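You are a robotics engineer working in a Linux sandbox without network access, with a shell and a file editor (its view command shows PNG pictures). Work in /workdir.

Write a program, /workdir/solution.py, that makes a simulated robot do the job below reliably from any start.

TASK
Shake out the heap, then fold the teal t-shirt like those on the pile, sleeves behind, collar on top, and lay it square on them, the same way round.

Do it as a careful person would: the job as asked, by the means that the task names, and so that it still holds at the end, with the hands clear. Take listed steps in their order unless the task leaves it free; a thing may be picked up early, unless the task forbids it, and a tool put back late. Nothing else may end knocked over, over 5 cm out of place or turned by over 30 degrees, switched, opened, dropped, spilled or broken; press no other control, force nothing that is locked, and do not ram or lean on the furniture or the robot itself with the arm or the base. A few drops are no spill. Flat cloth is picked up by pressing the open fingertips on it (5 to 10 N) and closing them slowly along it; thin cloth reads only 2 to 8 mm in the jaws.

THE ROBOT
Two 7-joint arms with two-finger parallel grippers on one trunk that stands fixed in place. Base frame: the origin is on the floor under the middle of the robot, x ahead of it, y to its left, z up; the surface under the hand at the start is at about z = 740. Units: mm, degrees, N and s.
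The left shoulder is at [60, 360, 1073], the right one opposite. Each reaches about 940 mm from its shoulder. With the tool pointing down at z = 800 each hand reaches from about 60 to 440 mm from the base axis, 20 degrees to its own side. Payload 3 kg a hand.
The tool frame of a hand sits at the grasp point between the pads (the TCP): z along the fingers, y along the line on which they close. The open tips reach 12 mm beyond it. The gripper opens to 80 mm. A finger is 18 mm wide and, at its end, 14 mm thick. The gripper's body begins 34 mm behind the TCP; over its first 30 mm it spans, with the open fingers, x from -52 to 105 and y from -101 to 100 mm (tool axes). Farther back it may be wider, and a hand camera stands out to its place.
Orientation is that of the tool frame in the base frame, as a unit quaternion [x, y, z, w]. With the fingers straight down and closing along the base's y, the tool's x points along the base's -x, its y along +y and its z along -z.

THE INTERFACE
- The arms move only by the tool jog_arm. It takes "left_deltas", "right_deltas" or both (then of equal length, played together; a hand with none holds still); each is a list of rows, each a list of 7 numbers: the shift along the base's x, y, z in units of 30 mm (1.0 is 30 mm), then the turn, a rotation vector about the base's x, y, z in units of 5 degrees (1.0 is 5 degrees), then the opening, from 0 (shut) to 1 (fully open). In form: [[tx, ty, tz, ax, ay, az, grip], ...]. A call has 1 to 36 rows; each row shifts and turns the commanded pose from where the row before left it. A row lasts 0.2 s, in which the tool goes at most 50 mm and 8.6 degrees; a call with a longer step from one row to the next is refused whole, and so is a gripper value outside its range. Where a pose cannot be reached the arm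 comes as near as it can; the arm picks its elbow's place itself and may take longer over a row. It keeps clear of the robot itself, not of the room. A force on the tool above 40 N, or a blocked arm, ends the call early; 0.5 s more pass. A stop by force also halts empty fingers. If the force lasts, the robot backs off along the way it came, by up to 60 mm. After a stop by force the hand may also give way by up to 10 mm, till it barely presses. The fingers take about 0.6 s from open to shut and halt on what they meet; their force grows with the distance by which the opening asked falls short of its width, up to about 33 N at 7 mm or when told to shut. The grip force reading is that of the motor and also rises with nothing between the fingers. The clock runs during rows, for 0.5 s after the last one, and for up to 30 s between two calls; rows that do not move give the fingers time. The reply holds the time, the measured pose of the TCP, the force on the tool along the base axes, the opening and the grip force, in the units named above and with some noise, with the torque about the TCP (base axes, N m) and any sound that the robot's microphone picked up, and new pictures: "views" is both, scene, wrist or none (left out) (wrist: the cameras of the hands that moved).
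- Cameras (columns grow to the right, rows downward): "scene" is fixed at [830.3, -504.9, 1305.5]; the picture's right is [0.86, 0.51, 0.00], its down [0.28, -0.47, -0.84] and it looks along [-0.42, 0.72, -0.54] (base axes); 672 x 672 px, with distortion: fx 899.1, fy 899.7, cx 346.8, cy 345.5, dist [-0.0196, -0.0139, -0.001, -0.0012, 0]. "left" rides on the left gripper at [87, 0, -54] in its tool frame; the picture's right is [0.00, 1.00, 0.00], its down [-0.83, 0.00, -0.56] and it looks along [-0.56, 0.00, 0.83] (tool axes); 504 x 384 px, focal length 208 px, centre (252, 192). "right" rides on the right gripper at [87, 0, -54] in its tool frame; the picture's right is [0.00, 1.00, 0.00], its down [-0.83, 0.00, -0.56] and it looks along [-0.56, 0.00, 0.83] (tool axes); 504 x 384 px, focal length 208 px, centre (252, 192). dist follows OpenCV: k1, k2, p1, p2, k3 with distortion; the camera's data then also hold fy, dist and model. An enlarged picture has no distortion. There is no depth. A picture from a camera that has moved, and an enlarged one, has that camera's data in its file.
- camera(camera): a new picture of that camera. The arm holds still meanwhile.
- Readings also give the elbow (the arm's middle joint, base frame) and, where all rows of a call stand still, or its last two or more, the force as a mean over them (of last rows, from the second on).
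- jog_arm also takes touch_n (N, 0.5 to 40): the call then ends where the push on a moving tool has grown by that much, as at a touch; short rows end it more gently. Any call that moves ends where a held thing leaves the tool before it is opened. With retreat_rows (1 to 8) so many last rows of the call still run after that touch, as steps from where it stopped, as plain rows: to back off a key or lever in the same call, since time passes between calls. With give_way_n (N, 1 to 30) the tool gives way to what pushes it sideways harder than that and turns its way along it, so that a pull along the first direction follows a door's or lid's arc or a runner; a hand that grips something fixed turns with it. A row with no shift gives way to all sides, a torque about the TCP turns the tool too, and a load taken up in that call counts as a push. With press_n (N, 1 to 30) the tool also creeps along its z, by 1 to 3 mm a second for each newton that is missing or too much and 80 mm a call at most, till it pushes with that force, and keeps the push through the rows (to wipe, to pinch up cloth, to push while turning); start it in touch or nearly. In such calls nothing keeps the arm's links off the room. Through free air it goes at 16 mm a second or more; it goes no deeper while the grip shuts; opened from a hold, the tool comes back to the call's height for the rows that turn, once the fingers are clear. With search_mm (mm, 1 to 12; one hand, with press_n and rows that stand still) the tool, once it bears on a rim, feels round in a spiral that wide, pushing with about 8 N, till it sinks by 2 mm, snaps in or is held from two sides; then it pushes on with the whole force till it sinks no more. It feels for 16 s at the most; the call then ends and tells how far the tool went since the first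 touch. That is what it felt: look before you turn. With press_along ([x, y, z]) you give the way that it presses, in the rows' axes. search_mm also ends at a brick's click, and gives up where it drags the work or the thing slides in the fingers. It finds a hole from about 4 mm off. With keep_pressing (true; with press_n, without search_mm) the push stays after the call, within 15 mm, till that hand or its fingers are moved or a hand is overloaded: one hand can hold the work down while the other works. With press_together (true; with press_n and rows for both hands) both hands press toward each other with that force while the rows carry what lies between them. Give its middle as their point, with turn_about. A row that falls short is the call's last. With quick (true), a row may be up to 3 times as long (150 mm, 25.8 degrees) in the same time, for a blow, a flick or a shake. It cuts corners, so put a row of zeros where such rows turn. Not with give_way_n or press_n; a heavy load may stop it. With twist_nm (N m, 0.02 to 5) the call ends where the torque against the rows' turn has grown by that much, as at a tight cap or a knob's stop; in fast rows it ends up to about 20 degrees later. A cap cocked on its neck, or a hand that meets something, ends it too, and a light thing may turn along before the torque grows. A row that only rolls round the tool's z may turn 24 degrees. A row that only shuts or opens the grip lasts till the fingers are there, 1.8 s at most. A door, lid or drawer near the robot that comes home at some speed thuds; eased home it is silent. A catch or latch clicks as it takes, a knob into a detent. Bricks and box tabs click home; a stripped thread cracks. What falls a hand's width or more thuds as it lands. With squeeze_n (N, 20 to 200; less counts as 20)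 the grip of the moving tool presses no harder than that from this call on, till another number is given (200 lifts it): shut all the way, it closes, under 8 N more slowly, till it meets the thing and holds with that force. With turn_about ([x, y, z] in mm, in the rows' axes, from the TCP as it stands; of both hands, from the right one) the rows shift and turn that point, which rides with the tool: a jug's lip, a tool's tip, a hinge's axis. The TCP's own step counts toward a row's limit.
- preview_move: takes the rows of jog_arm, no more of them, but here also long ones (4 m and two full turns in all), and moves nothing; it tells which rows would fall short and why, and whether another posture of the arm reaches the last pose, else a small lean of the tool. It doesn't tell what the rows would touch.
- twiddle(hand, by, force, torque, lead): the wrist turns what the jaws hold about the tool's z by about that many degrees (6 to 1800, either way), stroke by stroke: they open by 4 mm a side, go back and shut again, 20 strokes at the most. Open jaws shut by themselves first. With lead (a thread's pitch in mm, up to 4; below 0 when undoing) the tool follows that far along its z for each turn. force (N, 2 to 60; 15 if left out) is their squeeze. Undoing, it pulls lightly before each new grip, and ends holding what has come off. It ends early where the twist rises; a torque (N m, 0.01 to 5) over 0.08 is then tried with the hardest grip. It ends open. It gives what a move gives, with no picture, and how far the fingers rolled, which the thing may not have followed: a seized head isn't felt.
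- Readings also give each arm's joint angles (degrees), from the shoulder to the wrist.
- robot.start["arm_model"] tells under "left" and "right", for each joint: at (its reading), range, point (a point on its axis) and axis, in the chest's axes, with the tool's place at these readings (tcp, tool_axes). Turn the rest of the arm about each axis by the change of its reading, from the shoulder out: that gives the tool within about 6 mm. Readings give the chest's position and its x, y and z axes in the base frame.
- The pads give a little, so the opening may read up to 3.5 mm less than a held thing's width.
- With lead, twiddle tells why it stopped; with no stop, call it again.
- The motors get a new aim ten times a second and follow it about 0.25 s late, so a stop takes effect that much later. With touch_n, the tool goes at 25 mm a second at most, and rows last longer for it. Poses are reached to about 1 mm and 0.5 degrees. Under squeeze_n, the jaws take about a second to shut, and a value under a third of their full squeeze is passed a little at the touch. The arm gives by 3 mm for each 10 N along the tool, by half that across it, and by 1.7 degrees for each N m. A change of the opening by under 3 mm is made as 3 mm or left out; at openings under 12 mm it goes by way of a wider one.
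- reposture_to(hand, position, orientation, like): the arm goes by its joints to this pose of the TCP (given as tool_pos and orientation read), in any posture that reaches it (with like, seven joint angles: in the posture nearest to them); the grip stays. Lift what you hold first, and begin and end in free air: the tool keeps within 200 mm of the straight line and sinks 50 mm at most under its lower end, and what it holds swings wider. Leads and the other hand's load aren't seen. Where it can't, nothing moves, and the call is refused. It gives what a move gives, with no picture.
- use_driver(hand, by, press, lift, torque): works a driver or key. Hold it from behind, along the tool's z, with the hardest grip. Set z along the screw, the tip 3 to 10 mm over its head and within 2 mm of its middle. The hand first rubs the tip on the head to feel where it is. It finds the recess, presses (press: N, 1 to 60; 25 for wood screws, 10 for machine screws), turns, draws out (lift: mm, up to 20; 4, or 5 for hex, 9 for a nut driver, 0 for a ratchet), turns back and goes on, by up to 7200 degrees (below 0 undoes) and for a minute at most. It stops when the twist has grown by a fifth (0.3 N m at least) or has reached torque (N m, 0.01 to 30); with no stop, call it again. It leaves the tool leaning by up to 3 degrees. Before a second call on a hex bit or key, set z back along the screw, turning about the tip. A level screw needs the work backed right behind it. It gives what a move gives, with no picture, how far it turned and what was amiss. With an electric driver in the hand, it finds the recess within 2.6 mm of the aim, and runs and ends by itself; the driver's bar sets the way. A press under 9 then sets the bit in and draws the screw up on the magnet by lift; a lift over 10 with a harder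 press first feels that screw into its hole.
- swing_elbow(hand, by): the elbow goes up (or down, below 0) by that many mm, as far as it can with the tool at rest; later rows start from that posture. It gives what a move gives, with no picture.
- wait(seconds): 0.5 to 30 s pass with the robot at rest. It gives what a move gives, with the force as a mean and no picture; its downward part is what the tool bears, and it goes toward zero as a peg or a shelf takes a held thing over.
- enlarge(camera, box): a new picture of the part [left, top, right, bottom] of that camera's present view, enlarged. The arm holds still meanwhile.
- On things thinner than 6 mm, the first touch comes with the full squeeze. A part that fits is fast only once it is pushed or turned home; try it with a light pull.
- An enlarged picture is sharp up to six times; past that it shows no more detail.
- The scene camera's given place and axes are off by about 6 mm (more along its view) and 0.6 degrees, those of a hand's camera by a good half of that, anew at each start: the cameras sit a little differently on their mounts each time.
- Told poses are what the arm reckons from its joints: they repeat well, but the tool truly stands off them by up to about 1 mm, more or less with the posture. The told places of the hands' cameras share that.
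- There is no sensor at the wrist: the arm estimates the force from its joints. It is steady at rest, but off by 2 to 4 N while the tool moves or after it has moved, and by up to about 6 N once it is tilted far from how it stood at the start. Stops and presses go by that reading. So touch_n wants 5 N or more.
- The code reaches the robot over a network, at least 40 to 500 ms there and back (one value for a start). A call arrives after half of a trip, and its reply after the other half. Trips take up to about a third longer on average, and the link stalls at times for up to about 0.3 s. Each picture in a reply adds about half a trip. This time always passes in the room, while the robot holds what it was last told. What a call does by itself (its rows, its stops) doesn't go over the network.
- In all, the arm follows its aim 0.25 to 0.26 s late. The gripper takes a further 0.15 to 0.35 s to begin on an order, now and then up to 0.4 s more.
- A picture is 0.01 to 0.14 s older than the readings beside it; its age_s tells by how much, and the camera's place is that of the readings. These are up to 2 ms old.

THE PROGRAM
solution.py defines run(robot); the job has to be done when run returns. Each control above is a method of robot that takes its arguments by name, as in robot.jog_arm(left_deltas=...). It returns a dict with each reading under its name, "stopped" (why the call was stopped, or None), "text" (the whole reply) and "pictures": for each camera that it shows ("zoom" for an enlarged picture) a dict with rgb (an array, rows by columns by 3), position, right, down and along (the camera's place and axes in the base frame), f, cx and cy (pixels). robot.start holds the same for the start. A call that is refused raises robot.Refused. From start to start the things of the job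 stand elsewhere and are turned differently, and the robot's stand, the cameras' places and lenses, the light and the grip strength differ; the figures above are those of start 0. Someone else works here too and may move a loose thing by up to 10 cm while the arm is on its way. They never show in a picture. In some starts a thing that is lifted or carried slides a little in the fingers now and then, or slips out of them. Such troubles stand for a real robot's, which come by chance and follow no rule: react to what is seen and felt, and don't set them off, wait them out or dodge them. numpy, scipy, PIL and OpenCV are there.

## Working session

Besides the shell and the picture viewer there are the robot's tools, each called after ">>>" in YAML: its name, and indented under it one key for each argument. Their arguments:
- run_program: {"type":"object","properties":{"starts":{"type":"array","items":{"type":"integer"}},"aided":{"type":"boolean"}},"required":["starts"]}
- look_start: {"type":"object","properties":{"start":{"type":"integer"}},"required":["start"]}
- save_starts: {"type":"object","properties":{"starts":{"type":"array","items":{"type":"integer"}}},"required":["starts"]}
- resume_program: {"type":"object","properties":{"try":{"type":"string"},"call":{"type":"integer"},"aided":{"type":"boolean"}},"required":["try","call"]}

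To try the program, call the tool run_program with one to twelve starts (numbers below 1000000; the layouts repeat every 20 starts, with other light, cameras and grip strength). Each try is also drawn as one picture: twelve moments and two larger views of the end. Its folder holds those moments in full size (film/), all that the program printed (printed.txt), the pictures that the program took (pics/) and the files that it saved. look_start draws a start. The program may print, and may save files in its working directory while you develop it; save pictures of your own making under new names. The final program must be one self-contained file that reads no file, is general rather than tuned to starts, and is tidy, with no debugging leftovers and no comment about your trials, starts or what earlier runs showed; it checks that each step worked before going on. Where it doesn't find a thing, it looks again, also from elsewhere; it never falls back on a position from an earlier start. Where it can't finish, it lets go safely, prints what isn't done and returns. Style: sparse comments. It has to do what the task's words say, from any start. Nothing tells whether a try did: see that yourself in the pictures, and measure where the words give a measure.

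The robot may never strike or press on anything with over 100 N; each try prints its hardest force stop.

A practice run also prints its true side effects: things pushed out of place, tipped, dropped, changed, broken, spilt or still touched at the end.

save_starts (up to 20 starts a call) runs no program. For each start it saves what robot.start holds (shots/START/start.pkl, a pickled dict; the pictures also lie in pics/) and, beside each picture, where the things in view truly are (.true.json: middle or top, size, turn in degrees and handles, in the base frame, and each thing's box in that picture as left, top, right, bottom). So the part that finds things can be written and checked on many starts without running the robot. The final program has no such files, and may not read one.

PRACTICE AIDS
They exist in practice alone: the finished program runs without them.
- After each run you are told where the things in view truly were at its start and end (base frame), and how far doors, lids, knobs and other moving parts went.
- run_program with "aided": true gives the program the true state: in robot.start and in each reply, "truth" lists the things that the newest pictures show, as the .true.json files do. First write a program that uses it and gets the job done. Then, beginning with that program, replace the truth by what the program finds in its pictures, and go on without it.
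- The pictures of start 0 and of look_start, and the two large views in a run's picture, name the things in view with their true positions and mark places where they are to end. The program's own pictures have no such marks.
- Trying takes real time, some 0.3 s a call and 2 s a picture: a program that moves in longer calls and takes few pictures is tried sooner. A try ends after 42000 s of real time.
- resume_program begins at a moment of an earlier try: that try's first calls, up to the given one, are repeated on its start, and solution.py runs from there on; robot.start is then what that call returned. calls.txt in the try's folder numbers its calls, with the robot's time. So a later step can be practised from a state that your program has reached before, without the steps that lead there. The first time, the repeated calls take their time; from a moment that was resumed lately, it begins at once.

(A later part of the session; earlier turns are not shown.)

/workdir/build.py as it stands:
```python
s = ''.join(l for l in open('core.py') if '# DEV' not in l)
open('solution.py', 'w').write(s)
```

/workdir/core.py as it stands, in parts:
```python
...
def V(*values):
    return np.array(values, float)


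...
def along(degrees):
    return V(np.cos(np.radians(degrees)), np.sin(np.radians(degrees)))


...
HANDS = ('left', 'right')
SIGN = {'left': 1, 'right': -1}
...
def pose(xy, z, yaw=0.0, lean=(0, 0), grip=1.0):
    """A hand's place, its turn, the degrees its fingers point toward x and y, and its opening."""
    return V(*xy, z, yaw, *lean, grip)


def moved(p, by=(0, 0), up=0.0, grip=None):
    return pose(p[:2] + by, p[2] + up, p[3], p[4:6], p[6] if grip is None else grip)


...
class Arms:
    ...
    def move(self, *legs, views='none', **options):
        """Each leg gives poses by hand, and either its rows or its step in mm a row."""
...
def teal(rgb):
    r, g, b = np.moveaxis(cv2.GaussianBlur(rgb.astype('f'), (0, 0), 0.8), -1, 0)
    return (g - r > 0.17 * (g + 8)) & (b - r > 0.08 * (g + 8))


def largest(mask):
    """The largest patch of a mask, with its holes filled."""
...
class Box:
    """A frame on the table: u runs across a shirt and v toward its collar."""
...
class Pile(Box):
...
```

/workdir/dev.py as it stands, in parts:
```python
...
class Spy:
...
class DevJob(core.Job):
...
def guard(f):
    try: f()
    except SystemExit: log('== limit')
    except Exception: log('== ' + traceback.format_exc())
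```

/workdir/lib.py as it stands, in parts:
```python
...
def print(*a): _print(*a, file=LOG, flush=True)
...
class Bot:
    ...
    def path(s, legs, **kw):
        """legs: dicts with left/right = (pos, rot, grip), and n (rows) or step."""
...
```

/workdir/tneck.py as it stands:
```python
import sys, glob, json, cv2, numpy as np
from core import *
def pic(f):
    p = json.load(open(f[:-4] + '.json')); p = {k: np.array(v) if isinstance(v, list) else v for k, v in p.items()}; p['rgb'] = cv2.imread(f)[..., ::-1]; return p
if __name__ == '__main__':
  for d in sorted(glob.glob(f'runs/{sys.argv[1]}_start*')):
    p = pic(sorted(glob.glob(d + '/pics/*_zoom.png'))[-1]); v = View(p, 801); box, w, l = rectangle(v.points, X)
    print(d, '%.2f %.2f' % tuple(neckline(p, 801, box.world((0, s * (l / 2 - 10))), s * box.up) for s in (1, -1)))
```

View /workdir/pics/m.png

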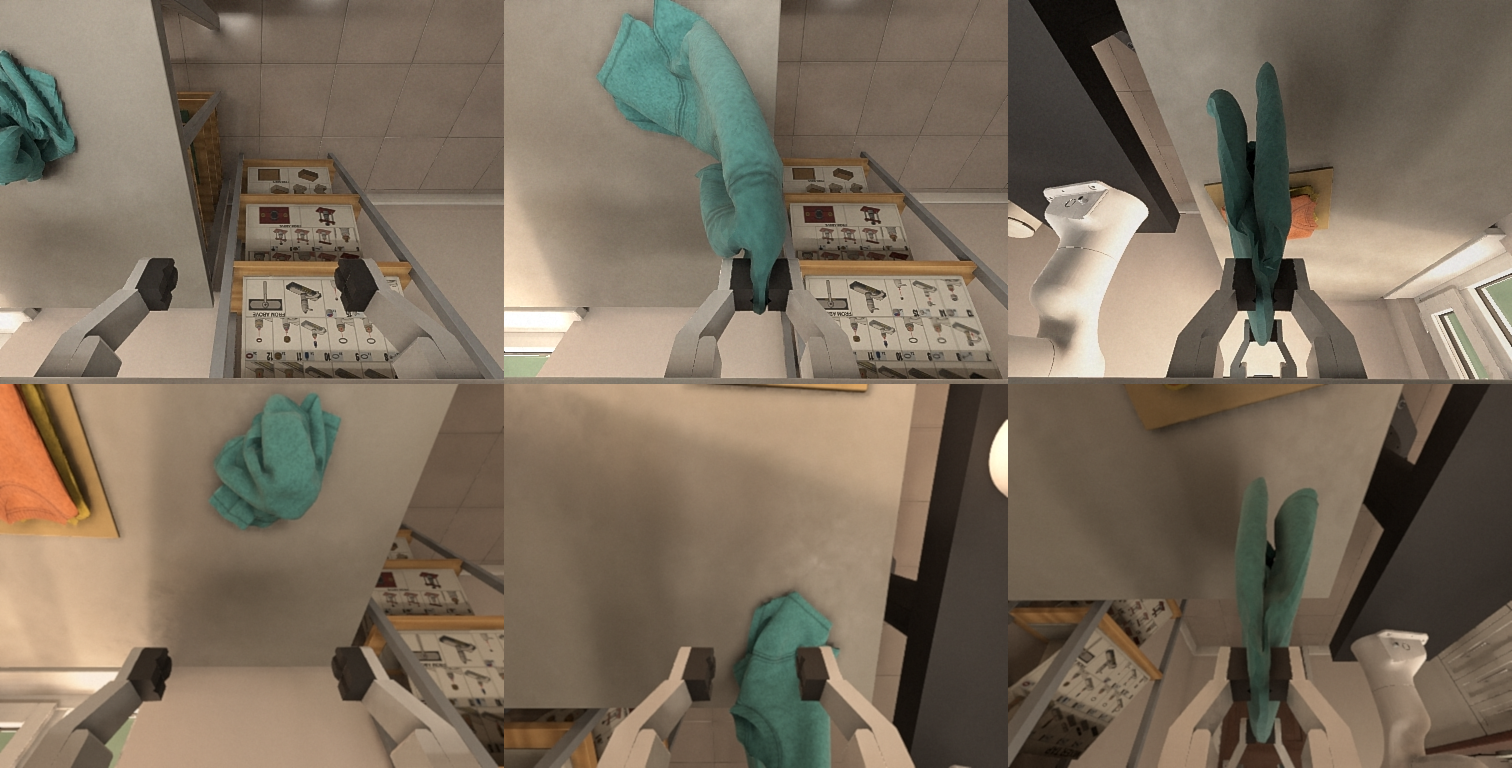

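```bash
cd /workdir && cat > tcol3.py <<'E'
import glob, cv2, numpy as np, json, re
from core import *
from tneck import pic
def feats(rgb):
    r, g, b = np.moveaxis(cv2.GaussianBlur(rgb.astype('f'), (0, 0), 0.8), -1, 0); return (g - r) / (g + 8), (b - r) / (g + 8)
p = pic('runs/032_start79/pics/279_right.png'); a, b = feats(p['rgb']); m = largest(a > 0.1)
print('abort', np.percentile(a[m], [5, 50, 95]).round(2), np.percentile(b[m], [5, 50, 95]).round(2))
for d in sorted(glob.glob('runs/029_start*') + glob.glob('runs/032_start*') + glob.glob('runs/021_start*') + glob.glob('runs/019_start*')):
    ks = re.findall(r'== top(\d+) .*spread', open(d + '/log.txt').read()); k = int(ks[-1]) if ks else 1
    im = cv2.imread(f'{d}/top{k:02d}.png')
    if im is None: continue
    im = im[..., ::-1]; a, b = feats(im); m = largest(teal(im)); inn = cv2.erode(m.astype('u1'), np.ones((9, 9))) > 0
    out = cv2.dilate(m.astype('u1'), np.ones((11, 11))) == 0; out[:75] = 0; out[600:] = 0; out[:, 900:] = 0; out[:, :420] = 0; out &= im.max(2) > 20
    print(d[5:], 'teal g-r', np.percentile(a[inn], [0.5, 50]).round(2), 'b-r', np.percentile(b[inn], [0.5, 50]).round(2), '| table g-r', np.percentile(a[out], [50, 99.9]).round(2), 'b-r', np.percentile(b[out], [50, 99.9]).round(2))
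E
python3 tcol3.py
```

```text
abort [0.1  0.16 0.23] [-0.1  -0.    0.07]
021_start20 teal g-r [0.32 0.38] b-r [0.29 0.36] | table g-r [-0.03 -0.  ] b-r [-0.1  -0.05]
021_start21 teal g-r [0.34 0.4 ] b-r [0.33 0.39] | table g-r [0.   0.03] b-r [-0.06 -0.02]
021_start22 teal g-r [0.27 0.34] b-r [0.22 0.3 ] | table g-r [-0.09 -0.06] b-r [-0.18 -0.13]
021_start23 teal g-r [0.3  0.38] b-r [0.29 0.37] | table g-r [-0.03 -0.01] b-r [-0.09 -0.04]
021_start24 teal g-r [0.31 0.38] b-r [0.23 0.34] | table g-r [-0.03  0.01] b-r [-0.14 -0.05]
021_start25 teal g-r [0.29 0.36] b-r [0.27 0.34] | table g-r [-0.06 -0.04] b-r [-0.13 -0.09]
021_start27 teal g-r [0.3  0.37] b-r [0.28 0.36] | table g-r [-0.04 -0.01] b-r [-0.11 -0.06]
021_start29 teal g-r [0.29 0.36] b-r [0.24 0.31] | table g-r [-0.06 -0.04] b-r [-0.14 -0.12]
021_start32 teal g-r [0.22 0.34] b-r [0.12 0.27] | table g-r [-0.06 -0.03] b-r [-0.18 -0.13]
021_start34 teal g-r [0.32 0.38] b-r [0.29 0.38] | table g-r [-0.02  0.  ] b-r [-0.08 -0.03]
021_start36 teal g-r [0.26 0.34] b-r [0.18 0.29] | table g-r [-0.08 -0.05] b-r [-0.18 -0.12]
021_start37 teal g-r [0.25 0.35] b-r [0.16 0.29] | table g-r [-0.05 -0.01] b-r [-0.15 -0.07]
029_start40 teal g-r [0.33 0.36] b-r [0.29 0.34] | table g-r [-0.06 -0.02] b-r [-0.14 -0.06]
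029_start42 teal g-r [0.27 0.35] b-r [0.18 0.3 ] | table g-r [-0.07 -0.04] b-r [-0.17 -0.12]
029_start43 teal g-r [0.38 0.41] b-r [0.4  0.43] | table g-r [0.02 0.04] b-r [-0.02  0.02]
029_start44 teal g-r [0.36 0.39] b-r [0.31 0.34] | table g-r [-0.01  0.01] b-r [-0.11 -0.08]
029_start45 teal g-r [0.36 0.38] b-r [0.34 0.37] | table g-r [-0.02 -0.  ] b-r [-0.08 -0.04]
029_start47 teal g-r [0.29 0.35] b-r [0.22 0.33] | table g-r [-0.07 -0.03] b-r [-0.14 -0.05]
029_start49 teal g-r [0.32 0.35] b-r [0.26 0.3 ] | table g-r [-0.06 -0.03] b-r [-0.16 -0.12]
029_start51 teal g-r [0.36 0.39] b-r [0.3  0.33] | table g-r [-0.02  0.  ] b-r [-0.13 -0.09]
029_start54 teal g-r [0.37 0.4 ] b-r [0.34 0.37] | table g-r [-0.    0.01] b-r [-0.07 -0.04]
029_start56 teal g-r [0.32 0.35] b-r [0.27 0.31] | table g-r [-0.06 -0.03] b-r [-0.14 -0.11]
029_start57 teal g-r [0.35 0.38] b-r [0.32 0.35] | table g-r [-0.04 -0.01] b-r [-0.12 -0.06]
029_start58 teal g-r [0.36 0.4 ] b-r [0.37 0.42] | table g-r [0.   0.02] b-r [-0.03  0.01]
032_start61 teal g-r [0.34 0.37] b-r [0.32 0.35] | table g-r [-0.05 -0.03] b-r [-0.12 -0.08]
032_start63 teal g-r [0.35 0.39] b-r [0.36 0.41] | table g-r [-0.02  0.01] b-r [-0.06  0.02]
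032_start66 teal g-r [0.33 0.36] b-r [0.25 0.32] | table g-r [-0.05  0.  ] b-r [-0.15 -0.05]
032_start67 teal g-r [0.36 0.38] b-r [0.32 0.36] | table g-r [-0.02  0.02] b-r [-0.1  -0.01]
032_start68 teal g-r [0.33 0.37] b-r [0.31 0.37] | table g-r [-0.04 -0.01] b-r [-0.1  -0.04]
032_start70 teal g-r [0.34 0.38] b-r [0.31 0.36] | table g-r [-0.03  0.01] b-r [-0.11 -0.02]
032_start71 teal g-r [0.31 0.35] b-r [0.28 0.33] | table g-r [-0.05 -0.04] b-r [-0.12 -0.09]
032_start72 teal g-r [0.34 0.37] b-r [0.29 0.33] | table g-r [-0.04 -0.01] b-r [-0.14 -0.09]
032_start73 teal g-r [0.33 0.37] b-r [0.27 0.31] | table g-r [-0.05 -0.03] b-r [-0.16 -0.11]
032_start75 teal g-r [0.34 0.37] b-r [0.28 0.34] | table g-r [-0.04 -0.01] b-r [-0.14 -0.06]
032_start76 teal g-r [0.35 0.38] b-r [0.32 0.35] | table g-r [-0.02 -0.01] b-r [-0.1  -0.07]
032_start79 teal g-r [0.28 0.31] b-r [0.16 0.2 ] | table g-r [-0.15 -0.1 ] b-r [-0.32 -0.24][ WARN:0@0.380] global loadsave.cpp:275 findDecoder imread_('runs/019_start0/top01.png'): can't open/read file: check file path/integrity
[ WARN:0@0.380] global loadsave.cpp:275 findDecoder imread_('runs/019_start1/top01.png'): can't open/read file: check file path/integrity
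[ WARN:0@0.380] global loadsave.cpp:275 findDecoder imread_('runs/019_start10/top01.png'): can't open/read file: check file path/integrity
[ WARN:0@0.380] global loadsave.cpp:275 findDecoder imread_('runs/019_start11/top01.png'): can't open/read file: check file path/integrity
[ WARN:0@0.380] global loadsave.cpp:275 findDecoder imread_('runs/019_start2/top01.png'): can't open/read file: check file path/integrity
[ WARN:0@0.380] global loadsave.cpp:275 findDecoder imread_('runs/019_start3/top01.png'): can't open/read file: check file path/integrity
[ WARN:0@0.380] global loadsave.cpp:275 findDecoder imread_('runs/019_start4/top01.png'): can't open/read file: check file path/integrity
[ WARN:0@0.380] global loadsave.cpp:275 findDecoder imread_('runs/019_start5/top01.png'): can't open/read file: check file path/integrity
[ WARN:0@0.380] global loadsave.cpp:275 findDecoder imread_('runs/019_start6/top01.png'): can't open/read file: check file path/integrity
[ WARN:0@0.380] global loadsave.cpp:275 findDecoder imread_('runs/019_start7/top01.png'): can't open/read file: check file path/integrity
[ WARN:0@0.380] global loadsave.cpp:275 findDecoder imread_('runs/019_start8/top01.png'): can't open/read file: check file path/integrity
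[ WARN:0@0.380] global loadsave.cpp:275 findDecoder imread_('runs/019_start9/top01.png'): can't open/read file: check file path/integrity
```

```bash
cd /workdir && cat > tcol4.py <<'E'
import glob, cv2, numpy as np, random
from core import *
def teal2(rgb):
    r, g, b = np.moveaxis(cv2.GaussianBlur(rgb.astype('f'), (0, 0), 0.8), -1, 0)
    green, blue = (g - r) / (g + 8), (b - r) / (g + 8)
    return (green - 0.3 * blue > 0.125) & (blue > -0.15)
fs = glob.glob('runs/029_start*/pics/*.png') + glob.glob('runs/032_start*/pics/*.png') + glob.glob('runs/021_start*/pics/*.png')
fs = [f for f in fs if 'scene' not in f]; R = []
for f in fs:
    im = cv2.imread(f)[..., ::-1]; a, b = largest(teal(im)), largest(teal2(im)); R.append(((a ^ b).sum() / max((a | b).sum(), 1500), b.sum() / max(a.sum(), 1), f))
R.sort(reverse=True); print(len(R), np.percentile([r[0] for r in R], [50, 90, 99]), np.median([r[1] for r in R]))
ims = []
for e, k, f in R[:20]:
    im = cv2.imread(f); a, b = largest(teal(im[..., ::-1])), largest(teal2(im[..., ::-1])); im[b & ~a] = (255, 0, 255); im[a & ~b] = (0, 0, 255)
    im = cv2.resize(im, (320, 244)); cv2.putText(im, f[5:].replace('/pics', '').replace('start', '')[:-4] + ' %.2f' % e, (2, 14), 0, .45, (0, 255, 255), 1); ims.append(im)
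cv2.imwrite('pics/m.png', np.vstack([np.hstack(ims[i:i + 5]) for i in range(0, 20, 5)]))
E
python3 tcol4.py
cat > solution.py <<'E'
import sys; sys.path.insert(0, '/workdir')
from dev import *
def run(robot):
    j = DevJob(Spy(robot)); a = j.arms; j.pile = Pile(Box(V(484, -576), along(2)), 189, 229, 789)
    def f():
        up = -X; across = Y
        def mv(*l): a.move(*l, views='both')
        opened = {h: moved(p, grip=0.35) for h, p in a.at.items()}
        wiped = {h: pose(p[:2] + 30 * up, p[2] + 6, p[3], p[4:6] + 20 * up, p[6]) for h, p in opened.items()}
        mv(dict(opened, rows=1)); mv(dict(wiped, step=14)); mv({h: moved(p, up=45) for h, p in wiped.items()})
        mv({h: moved(a.at[h], up=45) for h in HANDS})
        mv({h: moved(a.at[h], 110 * SIGN[h] * across + (520 - a.at[h][0]) * X / 2, 85) for h in HANDS})
    guard(f)
E
```

```text
2205 [0.00432119 0.01907648 0.11873534] 1.0041027014523807
```

View /workdir/pics/m.png

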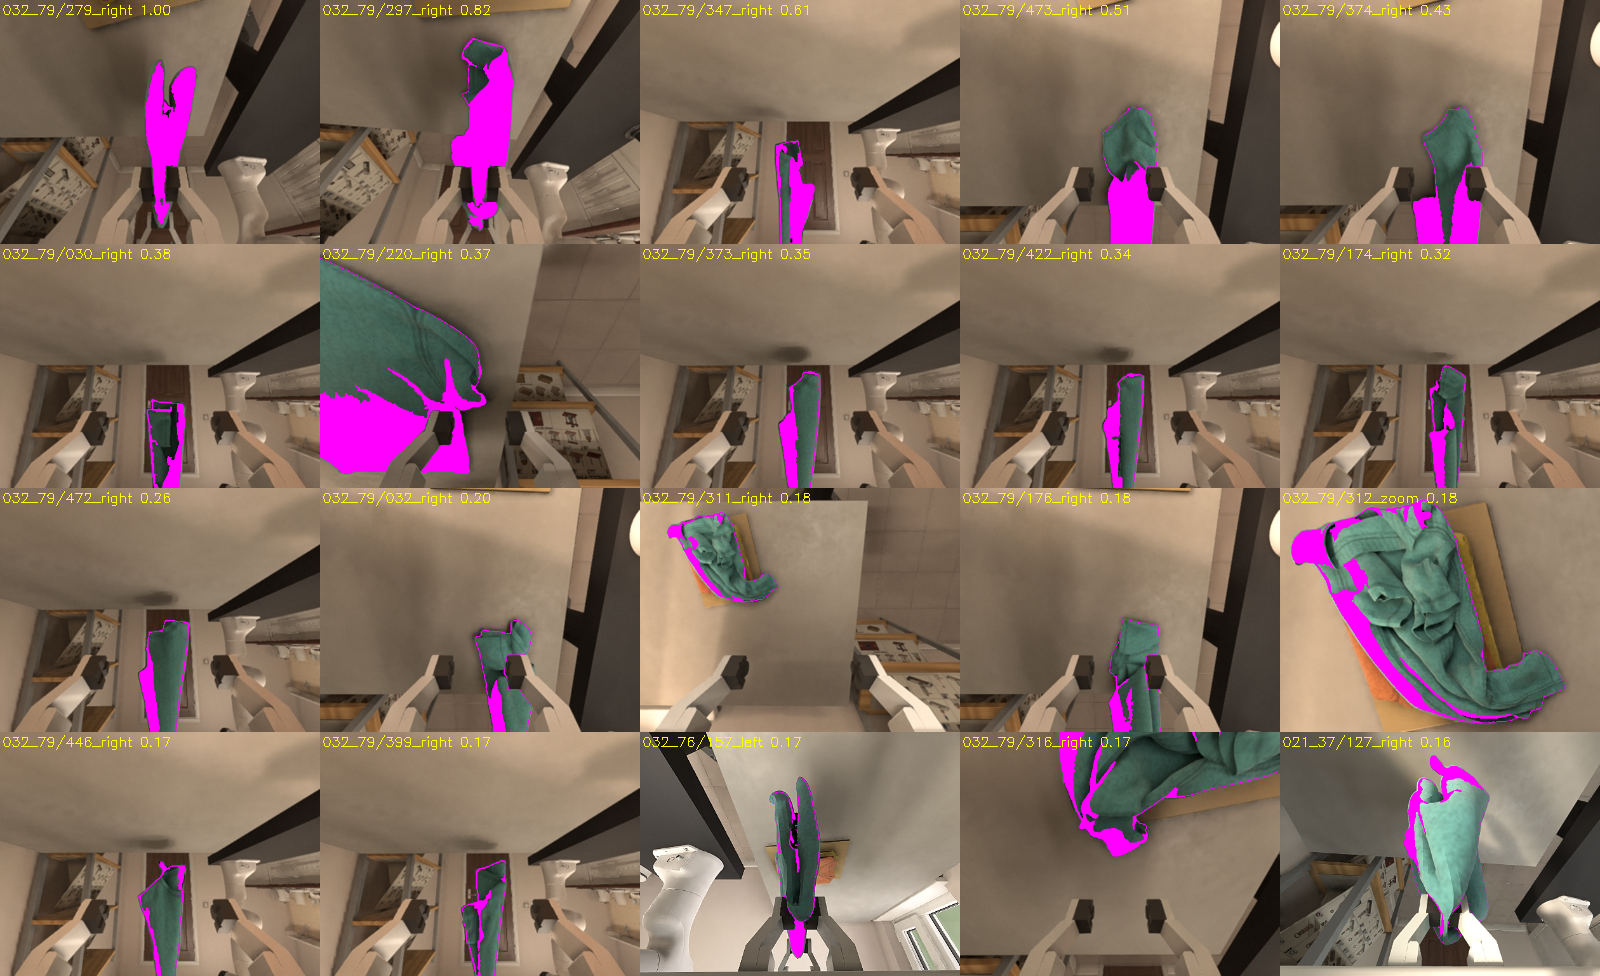

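>>> resume_program:
  try: "032_start73"
  call: 93
  aided: true

```text
start 73: the program ran to its end; ended at 236 s after 5 calls; force stops 0; side effects: none; picture: runs/033_start73/film.png
truly, at the start (base frame, mm): teal t-shirt middle [487.0, -159.0, 772.0], its own corners (two of the hem, then the upper outer ends) [[566.0, -154.0, 741.0], [494.0, -163.0, 741.0], [438.0, -61.0, 741.0], [542.0, -236.0, 741.0]], the middle of its top edge [403.0, -137.0, 745.0], 20% lying open; folded orange t-shirt middle [487.0, -576.0, 779.0], turned -89.0 degrees
truly, at the end (base frame, mm): teal t-shirt middle [430.0, -103.0, 753.0], its own corners (two of the hem, then the upper outer ends) [[326.0, -48.0, 746.0], [327.0, -123.0, 744.0], [420.0, -166.0, 758.0], [431.0, -46.0, 752.0]], the middle of its top edge [318.0, -111.0, 742.0], 28% lying open; folded orange t-shirt middle [487.0, -576.0, 779.0], turned -89.0 degrees; folded yellow t-shirt middle [492.0, -570.0, 758.0], turned -91.0 degrees; beige laundry board middle [492.0, -571.0, 744.0], turned -90.0 degrees
```

```bash
cd /workdir; cut -c1-150 runs/033_start73/log.txt; python3 - <<'E'
import cv2, numpy as np, glob
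fs=sorted(glob.glob('runs/033_start73/pics/*_left.png')); print(fs)
cols=[]
for f in fs[-5:]:
    sc=cv2.imread(f.replace('left','scene'))[330:672,0:450]
    cols.append(np.vstack([cv2.resize(cv2.imread(f),(336,256)),cv2.resize(cv2.imread(f.replace('left','right')),(336,256)),cv2.resize(sc,(336,256))]))
cv2.imwrite('pics/m.png',np.hstack(cols))
E
```

```text
1  jog_ t=228(14) |376 -37 780 F2 w28.3 q8,143 |374 -179 780 F1 w28.3 q21,148
2  jog_ t=230(14) |347 -37 786 F1 w28.3 q40,140 |345 -178 786 F3 w28.3 q23,159
3  jog_ t=232(14) |346 -37 830 F3 w28.3 q48,141 |345 -179 832 F2 w28.3 q22,162
4  jog_ t=233(9) |347 -37 876 F2 w28.3 q58,142 |345 -180 877 F1 w28.3 q21,163
5  jog_ t=236(7) |433 73 961 F2 w28.3 q62,138 |432 -289 961 F4 w28.3 q9,150
['runs/033_start73/pics/120_left.png', 'runs/033_start73/pics/121_left.png', 'runs/033_start73/pics/122_left.png', 'runs/033_start73/pics/123_left.png', 'runs/033_start73/pics/124_left.png']
```

View /workdir/pics/m.png

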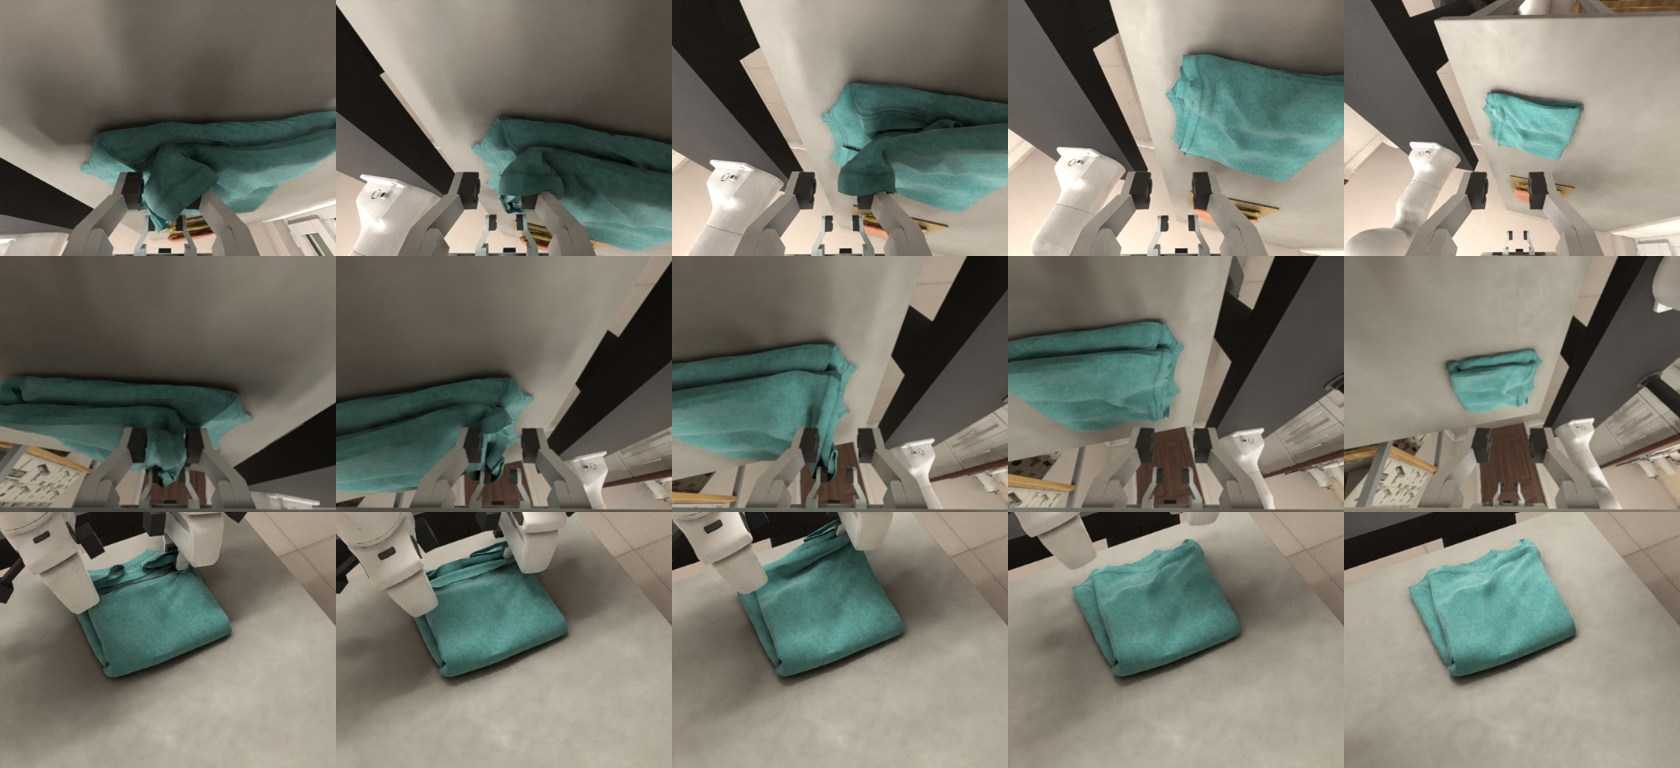

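```bash
cd /workdir; wc -l core.py dev.py build.py; cat core.py | sed -n 1,420p
```

```text
 1013 core.py
   68 dev.py
    2 build.py
 1083 total
"""Shake out a heaped teal t-shirt, fold it like those on the pile and lay it on them."""
from contextlib import suppress

import cv2
import numpy as np
from scipy.optimize import minimize
from scipy.spatial.transform import Rotation


def V(*values):
    return np.array(values, float)


def unit(v):
    return v / np.linalg.norm(v)


def along(degrees):
    return V(np.cos(np.radians(degrees)), np.sin(np.radians(degrees)))


def heading(v):
    return np.degrees(np.arctan2(v[1], v[0]))


def perp(v):
    return V(-v[1], v[0])


def wrap(angle, middle, period=360):
    return middle + (angle - middle + period / 2) % period - period / 2


def dist(points, point):
    return np.linalg.norm(points - point, axis=-1)


class Trouble(Exception):
    """A step did not work, so the scene has to be looked at again."""


# ---------------------------------------------------------------- the workplace and the hands

HANDS = ('left', 'right')
SIGN = {'left': 1, 'right': -1}
TABLE, NEAR_EDGE, LEFT_EDGE = 740.0, 262.0, 115.0
LANE = -112.0  # y of the strip of table that both hands reach
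X, Y = V(1, 0), V(0, 1)
DOWN = Rotation.from_quat([0, 1, 0, 0])
CAMERA = V(87, 0, -54)
HULL = np.array([(x, y, z) for x in (-52, 0, 35) for y in range(-101, 102, 20) for z in (-34, -64)]
                + [(x, y, z) for x, z in ((70, -60), (105, -40), (118, -61)) for y in (-22, 0, 22)]
                + [(x, y, 12) for x in (-9, 9) for y in (-38, 0, 38)], float)


def pose(xy, z, yaw=0.0, lean=(0, 0), grip=1.0):
    """A hand's place, its turn, the degrees its fingers point toward x and y, and its opening."""
    return V(*xy, z, yaw, *lean, grip)


def moved(p, by=(0, 0), up=0.0, grip=None):
    return pose(p[:2] + by, p[2] + up, p[3], p[4:6], p[6] if grip is None else grip)


def leaning(lean):
    return Rotation.from_rotvec(np.radians([lean[1], -lean[0], 0]))


def attitude(p):
    return leaning(p[4:6]) * Rotation.from_euler('z', p[3], degrees=True) * DOWN


def hull(p):
    return p[:3] + attitude(p).apply(HULL)


def outward(hand, xy):
    return xy - V(60, 360 * SIGN[hand])


def easy_yaw(hand, xy):
    """The middle of the wrist's range at this place."""
    return heading(outward(hand, xy)) - 45 * SIGN[hand]


def extension(hand, p):
    """How far the wrist is from the shoulder."""
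    fingers = attitude(p).apply([0, 0, 1])
    arm = p[:3] - 210 * fingers - (60, 360 * SIGN[hand], 1073)
    return np.linalg.norm(arm - 88 * unit(arm - fingers * (arm @ fingers)))


def reaches(hand, p):
    return 240 < extension(hand, p) < 690 and abs(p[3] - easy_yaw(hand, p[:2])) < 150


def eased(hand, p):
    """The pose, leaning as much as it takes to be reached."""
    for _ in range(15):
        excess = extension(hand, p) - np.clip(extension(hand, p), 230, 700)
        if excess == 0:
            break
        p = pose(p[:2], p[2], p[3], p[4:6] + 2 * np.sign(excess) * unit(outward(hand, p[:2])), p[6])
    return p


def looking_down(xy, z, tilt=0.0):
    p = pose(xy, z, 0, (tilt - 34, 0))
    p[:3] -= attitude(p).apply(CAMERA)
    return p


HOME = {'left': pose((560, 300), 1080), 'right': looking_down((520, -100), 1240, 12.5)}
HOME_JOINTS = {'left': [7, -2, 0, 118, 0, 60, 7], 'right': [22, 18, 0, 80, 8, 96, 24]}


class Arms:
    def __init__(self, robot):
        self.robot = robot
        self.at = {h: pose((0, 0), 0, grip=float(robot.start[h + '_grip_width'] > 20)) for h in HANDS}
        self.note(robot.start)

    def note(self, reply):
        self.reply = reply
        for h in HANDS:
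            x, y, z = reply[h + '_tool_pos']
            turn = Rotation.from_quat(reply[h + '_orientation'])
            fingers = turn.apply([0, 0, 1])
            lean = fingers[:2] / (np.linalg.norm(fingers[:2]) + 1e-9) * np.degrees(np.arccos(min(1, -fingers[2])))
            yaw = np.degrees((leaning(lean).inv() * turn * DOWN.inv()).as_rotvec()[2])
            self.at[h] = pose((x, y), z, wrap(yaw, easy_yaw(h, V(x, y))), lean, self.at[h][6])

    def holds(self, hand):
        return self.at[hand][6] == 0 and self.reply[hand + '_grip_width'] > 0.6

    def move(self, *legs, views='none', **options):
        """Each leg gives poses by hand, and either its rows or its step in mm a row."""
        hands = [h for h in HANDS if any(h in leg for leg in legs)]
        track = [{h: self.at[h] for h in hands}]
        for leg in legs:
            start = track[-1]
            change = {h: eased(h, leg[h]) - start[h] if h in leg else np.zeros(7) for h in hands}
            count = leg.get('rows') or int(np.ceil(max(1, *(
                max(np.linalg.norm(d[:3]) / leg.get('step', 45), np.linalg.norm(d[3:6]) / 8) for d in change.values()))))
            track += [{h: start[h] + change[h] * ((k + 1) / count) for h in hands} for k in range(count)]
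        for first in range(0, len(track) - 1, 36):
            part = track[first:first + 37]
            rows = {h + '_deltas': [
                [*((b[h] - a[h])[:3] / 30).tolist(),
                 *(np.degrees((attitude(b[h]) * attitude(a[h]).inv()).as_rotvec()) / 5).tolist(),
                 float(np.clip(b[h][6], 0, 1))] for a, b in zip(part, part[1:])] for h in hands}
            carrying = [h for h in hands if self.holds(h) and all(p[h][6] == 0 for p in part)]
            try:
                reply = self.robot.jog_arm(views=views if part[-1] is track[-1] else 'none', **rows, **options)
            except self.robot.Refused as refusal:
                raise Trouble(f'move refused: {refusal}')
            for h in hands:
                self.at[h] = part[-1][h]
            self.note(reply)
            if reply['stopped']:
                raise Trouble(f"move stopped: {reply['stopped']}")
            for h in hands:
                miss = (self.at[h] - part[-1][h])[:2 if 'press_n' in options else 3]
                if np.linalg.norm(miss) > 14:
                    raise Trouble(f'the {h} hand fell short')
            for h in carrying:
                if not self.holds(h):
                    raise Trouble(f'the cloth slipped from the {h} hand')
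        return reply

    def reposture(self, hand):
        p = HOME[hand]
        try:
            self.note(self.robot.reposture_to(hand=hand, position=p[:3].tolist(), like=HOME_JOINTS[hand],
                                              orientation=attitude(p).as_quat().tolist()))
        except self.robot.Refused:
            pass

    def home(self):
        with suppress(Trouble):
            self.move(HOME)
        for h in HANDS:
            if abs(self.reply[h + '_joint angles'][2]) > 22 or dist(self.at[h][:4], HOME[h][:4]) > 20:
                self.reposture(h)

    def shake(self, hands, stroke):
        top = {h: self.at[h] for h in hands}
        low = {h: moved(p, up=-stroke) for h, p in top.items()}
        self.move(*[dict(leg, rows=1) for leg in (low, top) * 2], quick=True)


# ---------------------------------------------------------------- pictures

CORNER = V(200, -900)  # top views have a pixel a millimetre, rows along x and columns along y
GRID = np.moveaxis(np.mgrid[:800, :1150], 0, -1) + CORNER
ON_TABLE = (GRID[..., 0] > NEAR_EDGE - 25) & (GRID[..., 1] < LEFT_EDGE + 45)


def project(picture, xy, z):
    d = np.concatenate([xy, np.full(xy.shape[:-1] + (1,), z)], -1) - picture['position']
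    depth = np.maximum(d @ picture['along'], 1)
    return (picture['cx'] + picture['f'] * (d @ picture['right']) / depth,
            picture['cy'] + picture['f'] * (d @ picture['down']) / depth)


def top_view(picture, z, grid=GRID):
    u, v = project(picture, grid, z)
    return cv2.remap(picture['rgb'], u.astype('f'), v.astype('f'), cv2.INTER_CUBIC)


def teal_points(picture, axis, at):
    """Where the rays to the shirt meet the plane on which that coordinate has that value."""
    v, u = np.nonzero(largest(teal(picture['rgb'])))
    rays = picture['along'] + np.outer((u - picture['cx']) / picture['f'], picture['right']) \
        + np.outer((v - picture['cy']) / picture['f'], picture['down'])
    gap = at - picture['position'][axis]
    rays = rays[rays[:, axis] * np.sign(gap) > 0.1]
    if len(rays) < 300:
        raise Trouble('the shirt does not hang where it should')
    return picture['position'] + rays * gap / rays[:, [axis]]


def teal(rgb):
    r, g, b = np.moveaxis(cv2.GaussianBlur(rgb.astype('f'), (0, 0), 0.8), -1, 0)
    return (g - r > 0.17 * (g + 8)) & (b - r > 0.08 * (g + 8))


def largest(mask):
    """The largest patch of a mask, with its holes filled."""
    mask = cv2.morphologyEx(mask.astype(np.uint8), cv2.MORPH_OPEN, np.ones((3, 3), np.uint8))
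    rims = cv2.findContours(mask, cv2.RETR_EXTERNAL, cv2.CHAIN_APPROX_NONE)[0]
    patch = np.zeros_like(mask)
    if rims:
        cv2.fillPoly(patch, [max(rims, key=cv2.contourArea)], 1)
    return patch > 0


def chroma(rgb):
    logs = np.log(cv2.GaussianBlur(rgb.astype('f'), (0, 0), 1.5) + 8)
    return np.dstack([logs[..., 0] - logs[..., 1], (logs[..., 2] - logs[..., 1]) / 2])


def top_of_pile(rgb):
    """The patch that has the colour of the middle of the largest other thing on the table."""
    seen = (GRID[..., 0] > NEAR_EDGE + 10) & (GRID[..., 1] < LEFT_EDGE - 10) & (rgb.max(2) > 25) & ~teal(rgb)
    colour = chroma(rgb)
    thing = largest(seen & (dist(colour, np.median(colour[seen], 0)) > 0.2))
    if thing.sum() < 15000:
        return np.zeros_like(thing)
    depth = cv2.distanceTransform(thing.astype(np.uint8), cv2.DIST_L2, 3)
    return largest(seen & (dist(colour, np.median(colour[depth > 0.7 * depth.max()], 0)) < 0.17))


def neckline(picture, z, collar, up):
    """How clearly the deep front neckline shows below this point."""
    v, u = np.mgrid[40:-120:-1, -110:111]
    patch = top_view(picture, z, collar + u[..., None] * perp(up) + v[..., None] * up)
    grey = np.log(patch.astype('f').sum(2) + 10)
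    dark = np.clip(cv2.GaussianBlur(grey, (0, 0), 4) - cv2.GaussianBlur(grey, (0, 0), 1.2), -0.04, 0.04)
    t = np.linspace(-0.92, 0.92, 100)
    best = 0.0
    for turn in range(-18, 19, 6):
        for width, depth in ((52, 52), (58, 46), (58, 54), (64, 48)):
            arc = np.outer(width * t, along(turn)) + np.outer(depth * np.abs(t) ** 2.3 - 65, along(turn + 90))
            around = np.array([dark[i - 24:i + 25, j - 24:j + 25] for i, j in np.int32(np.c_[40.5 - arc[:, 1], 110.5 + arc[:, 0]])])
            best = max(best, around.reshape(5, 20, 49, 49).mean(1).min(0).max() / 0.04)
    return best


class Box:
    """A frame on the table: u runs across a shirt and v toward its collar."""

    def __init__(self, origin, up):
        self.origin, self.up, self.side = origin, up, -perp(up)

    def local(self, xy):
        return (xy - self.origin) @ np.array([self.side, self.up]).T

    def world(self, uv):
        return self.origin + np.asarray(uv) @ np.array([self.side, self.up])


def rectangle(points, toward):
    """The frame, width and length of an oblong patch; v is the axis nearest to toward."""
    box = Box(points.mean(0), toward)
    for _ in range(3):
        u, v = box.local(points).T
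        stations = np.linspace(*np.percentile(v, [14, 80]), 12)
        edges = np.array([(u[near].min(), u[near].max()) for near in np.abs(v - stations[:, None]) < 4])
        slope, offset = np.polyfit(stations, edges.mean(1), 1)
        box = Box(box.world((offset, sum(np.percentile(v, [0.2, 99.8])) / 2)), unit(box.up + slope * box.side))
    return box, float(np.median(np.diff(edges))), float(np.ptp(np.percentile(v, [0.2, 99.8])))


# ---------------------------------------------------------------- the shirt's outline

HEM, ARMPIT, SHOULDER, COLLAR = V(159, 0), V(163, 256), V(138, 396), V(53, 440)
CUFF = V(195, 239), V(246, 324)
CELL = 5.0


def draw_pattern():
    """Layers: the body, the body with its sleeves, and where loose sleeves may lie."""
    half = [HEM, ARMPIT, SHOULDER, V(62, 428), COLLAR, V(0, 427)]
    layers = np.zeros((3, 600, 700), np.uint8)
    for s in (1, -1):
        for layer, outline in ((0, half + [V(0, 0)]), (1, half + [V(0, 0)]), (1, [ARMPIT, *CUFF, SHOULDER])):
            cv2.fillPoly(layers[layer], [np.int32(np.array(outline) * (s, 1) + (350, 80))], 1)
        cv2.circle(layers[2], (350 + s * 185, 390), 95, 1, -1)
    return cv2.resize(np.dstack(layers).astype('f'), None, fx=1 / CELL, fy=1 / CELL, interpolation=cv2.INTER_AREA)


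PATTERN = draw_pattern()


class Shape(Box):
    """The pattern lying on the table, with at most one straight fold."""

    def __init__(self, x, y, turn, fold_turn=90.0, fold_at=-500.0):
        super().__init__(V(x, y) - 220 * along(turn), along(turn))
        self.normal = along(fold_turn)
        self.offset = fold_at + 220 * self.normal[1]
        self.misfit = np.inf

    def depth(self, uv):
        return uv @ self.normal - self.offset

    def mirrored(self, uv):
        return uv - 2 * self.depth(uv) * self.normal

    def place(self, uv):
        return self.world(uv if self.depth(uv) > 0 else self.mirrored(uv))

    def is_bare(self, uv):
        """Whether the other side of the fold leaves this point of the pattern free."""
        column, row = np.int32((self.mirrored(uv) + (350, 80)) / CELL)
        return not (0 <= row < PATTERN.shape[0] and 0 <= column < PATTERN.shape[1] and PATTERN[row, column, 0] > 0.5)

    def draw(self, corner, n):
        axes, shift = np.array([self.side, self.up])[:, ::-1] * CELL, self.local(corner)
        flip = np.eye(2) - 2 * np.outer(self.normal, self.normal)
        parts = [cv2.warpAffine(PATTERN, np.c_[a, t + (348, 78)] / CELL, (n, n), flags=cv2.INTER_LINEAR | cv2.WARP_INVERSE_MAP)
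                 for a, t in ((axes, shift), (flip @ axes, self.mirrored(shift)))]
        gx, gy, base = np.float32([*(self.normal @ axes), self.depth(shift)]) / CELL
        k = np.arange(n, dtype='f')
        return np.maximum(*parts) * np.clip(gx * k + gy * k[:, None] + base + 0.5, 0, 1)[..., None]


class View:
    """The shirt's silhouette as seen from above."""
    N = 128

    def __init__(self, picture, z):
        self.picture, self.z = picture, z
        self.mask = largest(teal(top_view(picture, z)) & ON_TABLE)
        self.points = GRID[self.mask]
        if len(self.points) < 4000:
            raise Trouble('the shirt is not in sight')
        self.centre = self.points.mean(0)
        self.corner = self.centre - CELL * self.N / 2
        row, column = self.corner - CORNER
        self.coarse = cv2.warpAffine(cv2.blur(self.mask.astype('f'), (5, 5)), np.float32([[CELL, 0, column], [0, CELL, row]]),
                                     (self.N, self.N), flags=cv2.INTER_LINEAR | cv2.WARP_INVERSE_MAP)
        self.area = len(self.points) / CELL ** 2

    def misfit(self, params):
        body, whole, loose = np.moveaxis(Shape(*params).draw(self.corner, self.N), -1, 0)
        wrong = np.abs(self.coarse - whole) * (1 - 0.7 * loose * (1 - body))
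        return float(wrong.sum() + self.area - self.coarse.sum()) / self.area

    def refine(self, *params):
        simplex = np.vstack([params, params + np.diag([10, 10, 5, 5, 10][:len(params)])])
        result = minimize(self.misfit, params, method='Nelder-Mead',
                          options=dict(initial_simplex=simplex, xatol=0.5, fatol=3e-4, maxfev=350))
        shape = Shape(*result.x)
        shape.misfit = result.fun
        return shape

    def fit_flat(self):
        turns = sorted(range(0, 360, 10), key=lambda turn: self.misfit((*self.centre, turn)))
        return min((self.refine(*self.centre, turn) for turn in turns[:3]), key=lambda s: s.misfit)

    def fit_folded(self):
        """Tries every fold of the pattern along each long edge of the silhouette."""
        rim = cv2.approxPolyDP(cv2.convexHull(self.points.astype('f')), 14, True)[:, 0].astype(float)
        edges = sorted(zip(rim, np.roll(rim, -1, 0)), key=lambda e: -dist(*e))[:4]
        inward = [heading(perp(b - a) * np.sign(perp(b - a) @ (self.centre - a))) for a, b in edges]
        cells = (np.moveaxis(np.mgrid[:self.N, :self.N], 0, -1) - self.N / 2) * CELL
        seeds = []
        for fold in [(turn, at) for turn in range(0, 360, 10) for at in range(-200, 21, 20)]:
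            whole = Shape(0, 0, 0, *fold).draw(cells[0, 0], self.N)[..., 1]
            if 0.8 < whole.sum() / self.area < 1.3:
                a, b = np.tensordot(whole, cells, 2) / whole.sum()
                for turn in np.array(inward) - fold[0] + 90:
                    seeds.append((*(self.centre - a * along(turn) - b * along(turn + 90)), turn, *fold))
        shapes = [self.refine(*seed) for seed in sorted(seeds, key=self.misfit)[:4]]
        return min(shapes + [Shape(0, 0, 0)], key=lambda s: s.misfit)

    def near(self, point, radius):
        return self.points[dist(self.points, point) < radius]

    def edge(self, point, out, reach=45):
        """Where a line through the point leaves the cloth."""
        d = self.near(point, reach) - point
        d = d[np.abs(d @ perp(out)) < 5]
        if not len(d):
            raise Trouble('no cloth where its edge should be')
        return point + out * (d @ out).max()


class Pile(Box):
    def __init__(self, box, width, length, top):
        super().__init__(box.origin, box.up)
        self.width, self.length, self.top = width, length, top
        self.home = box
        self.shift = V(0, 0)  # of the shirt that shows on top

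    def place(self, box):
        super().__init__(box.origin, box.up)
```

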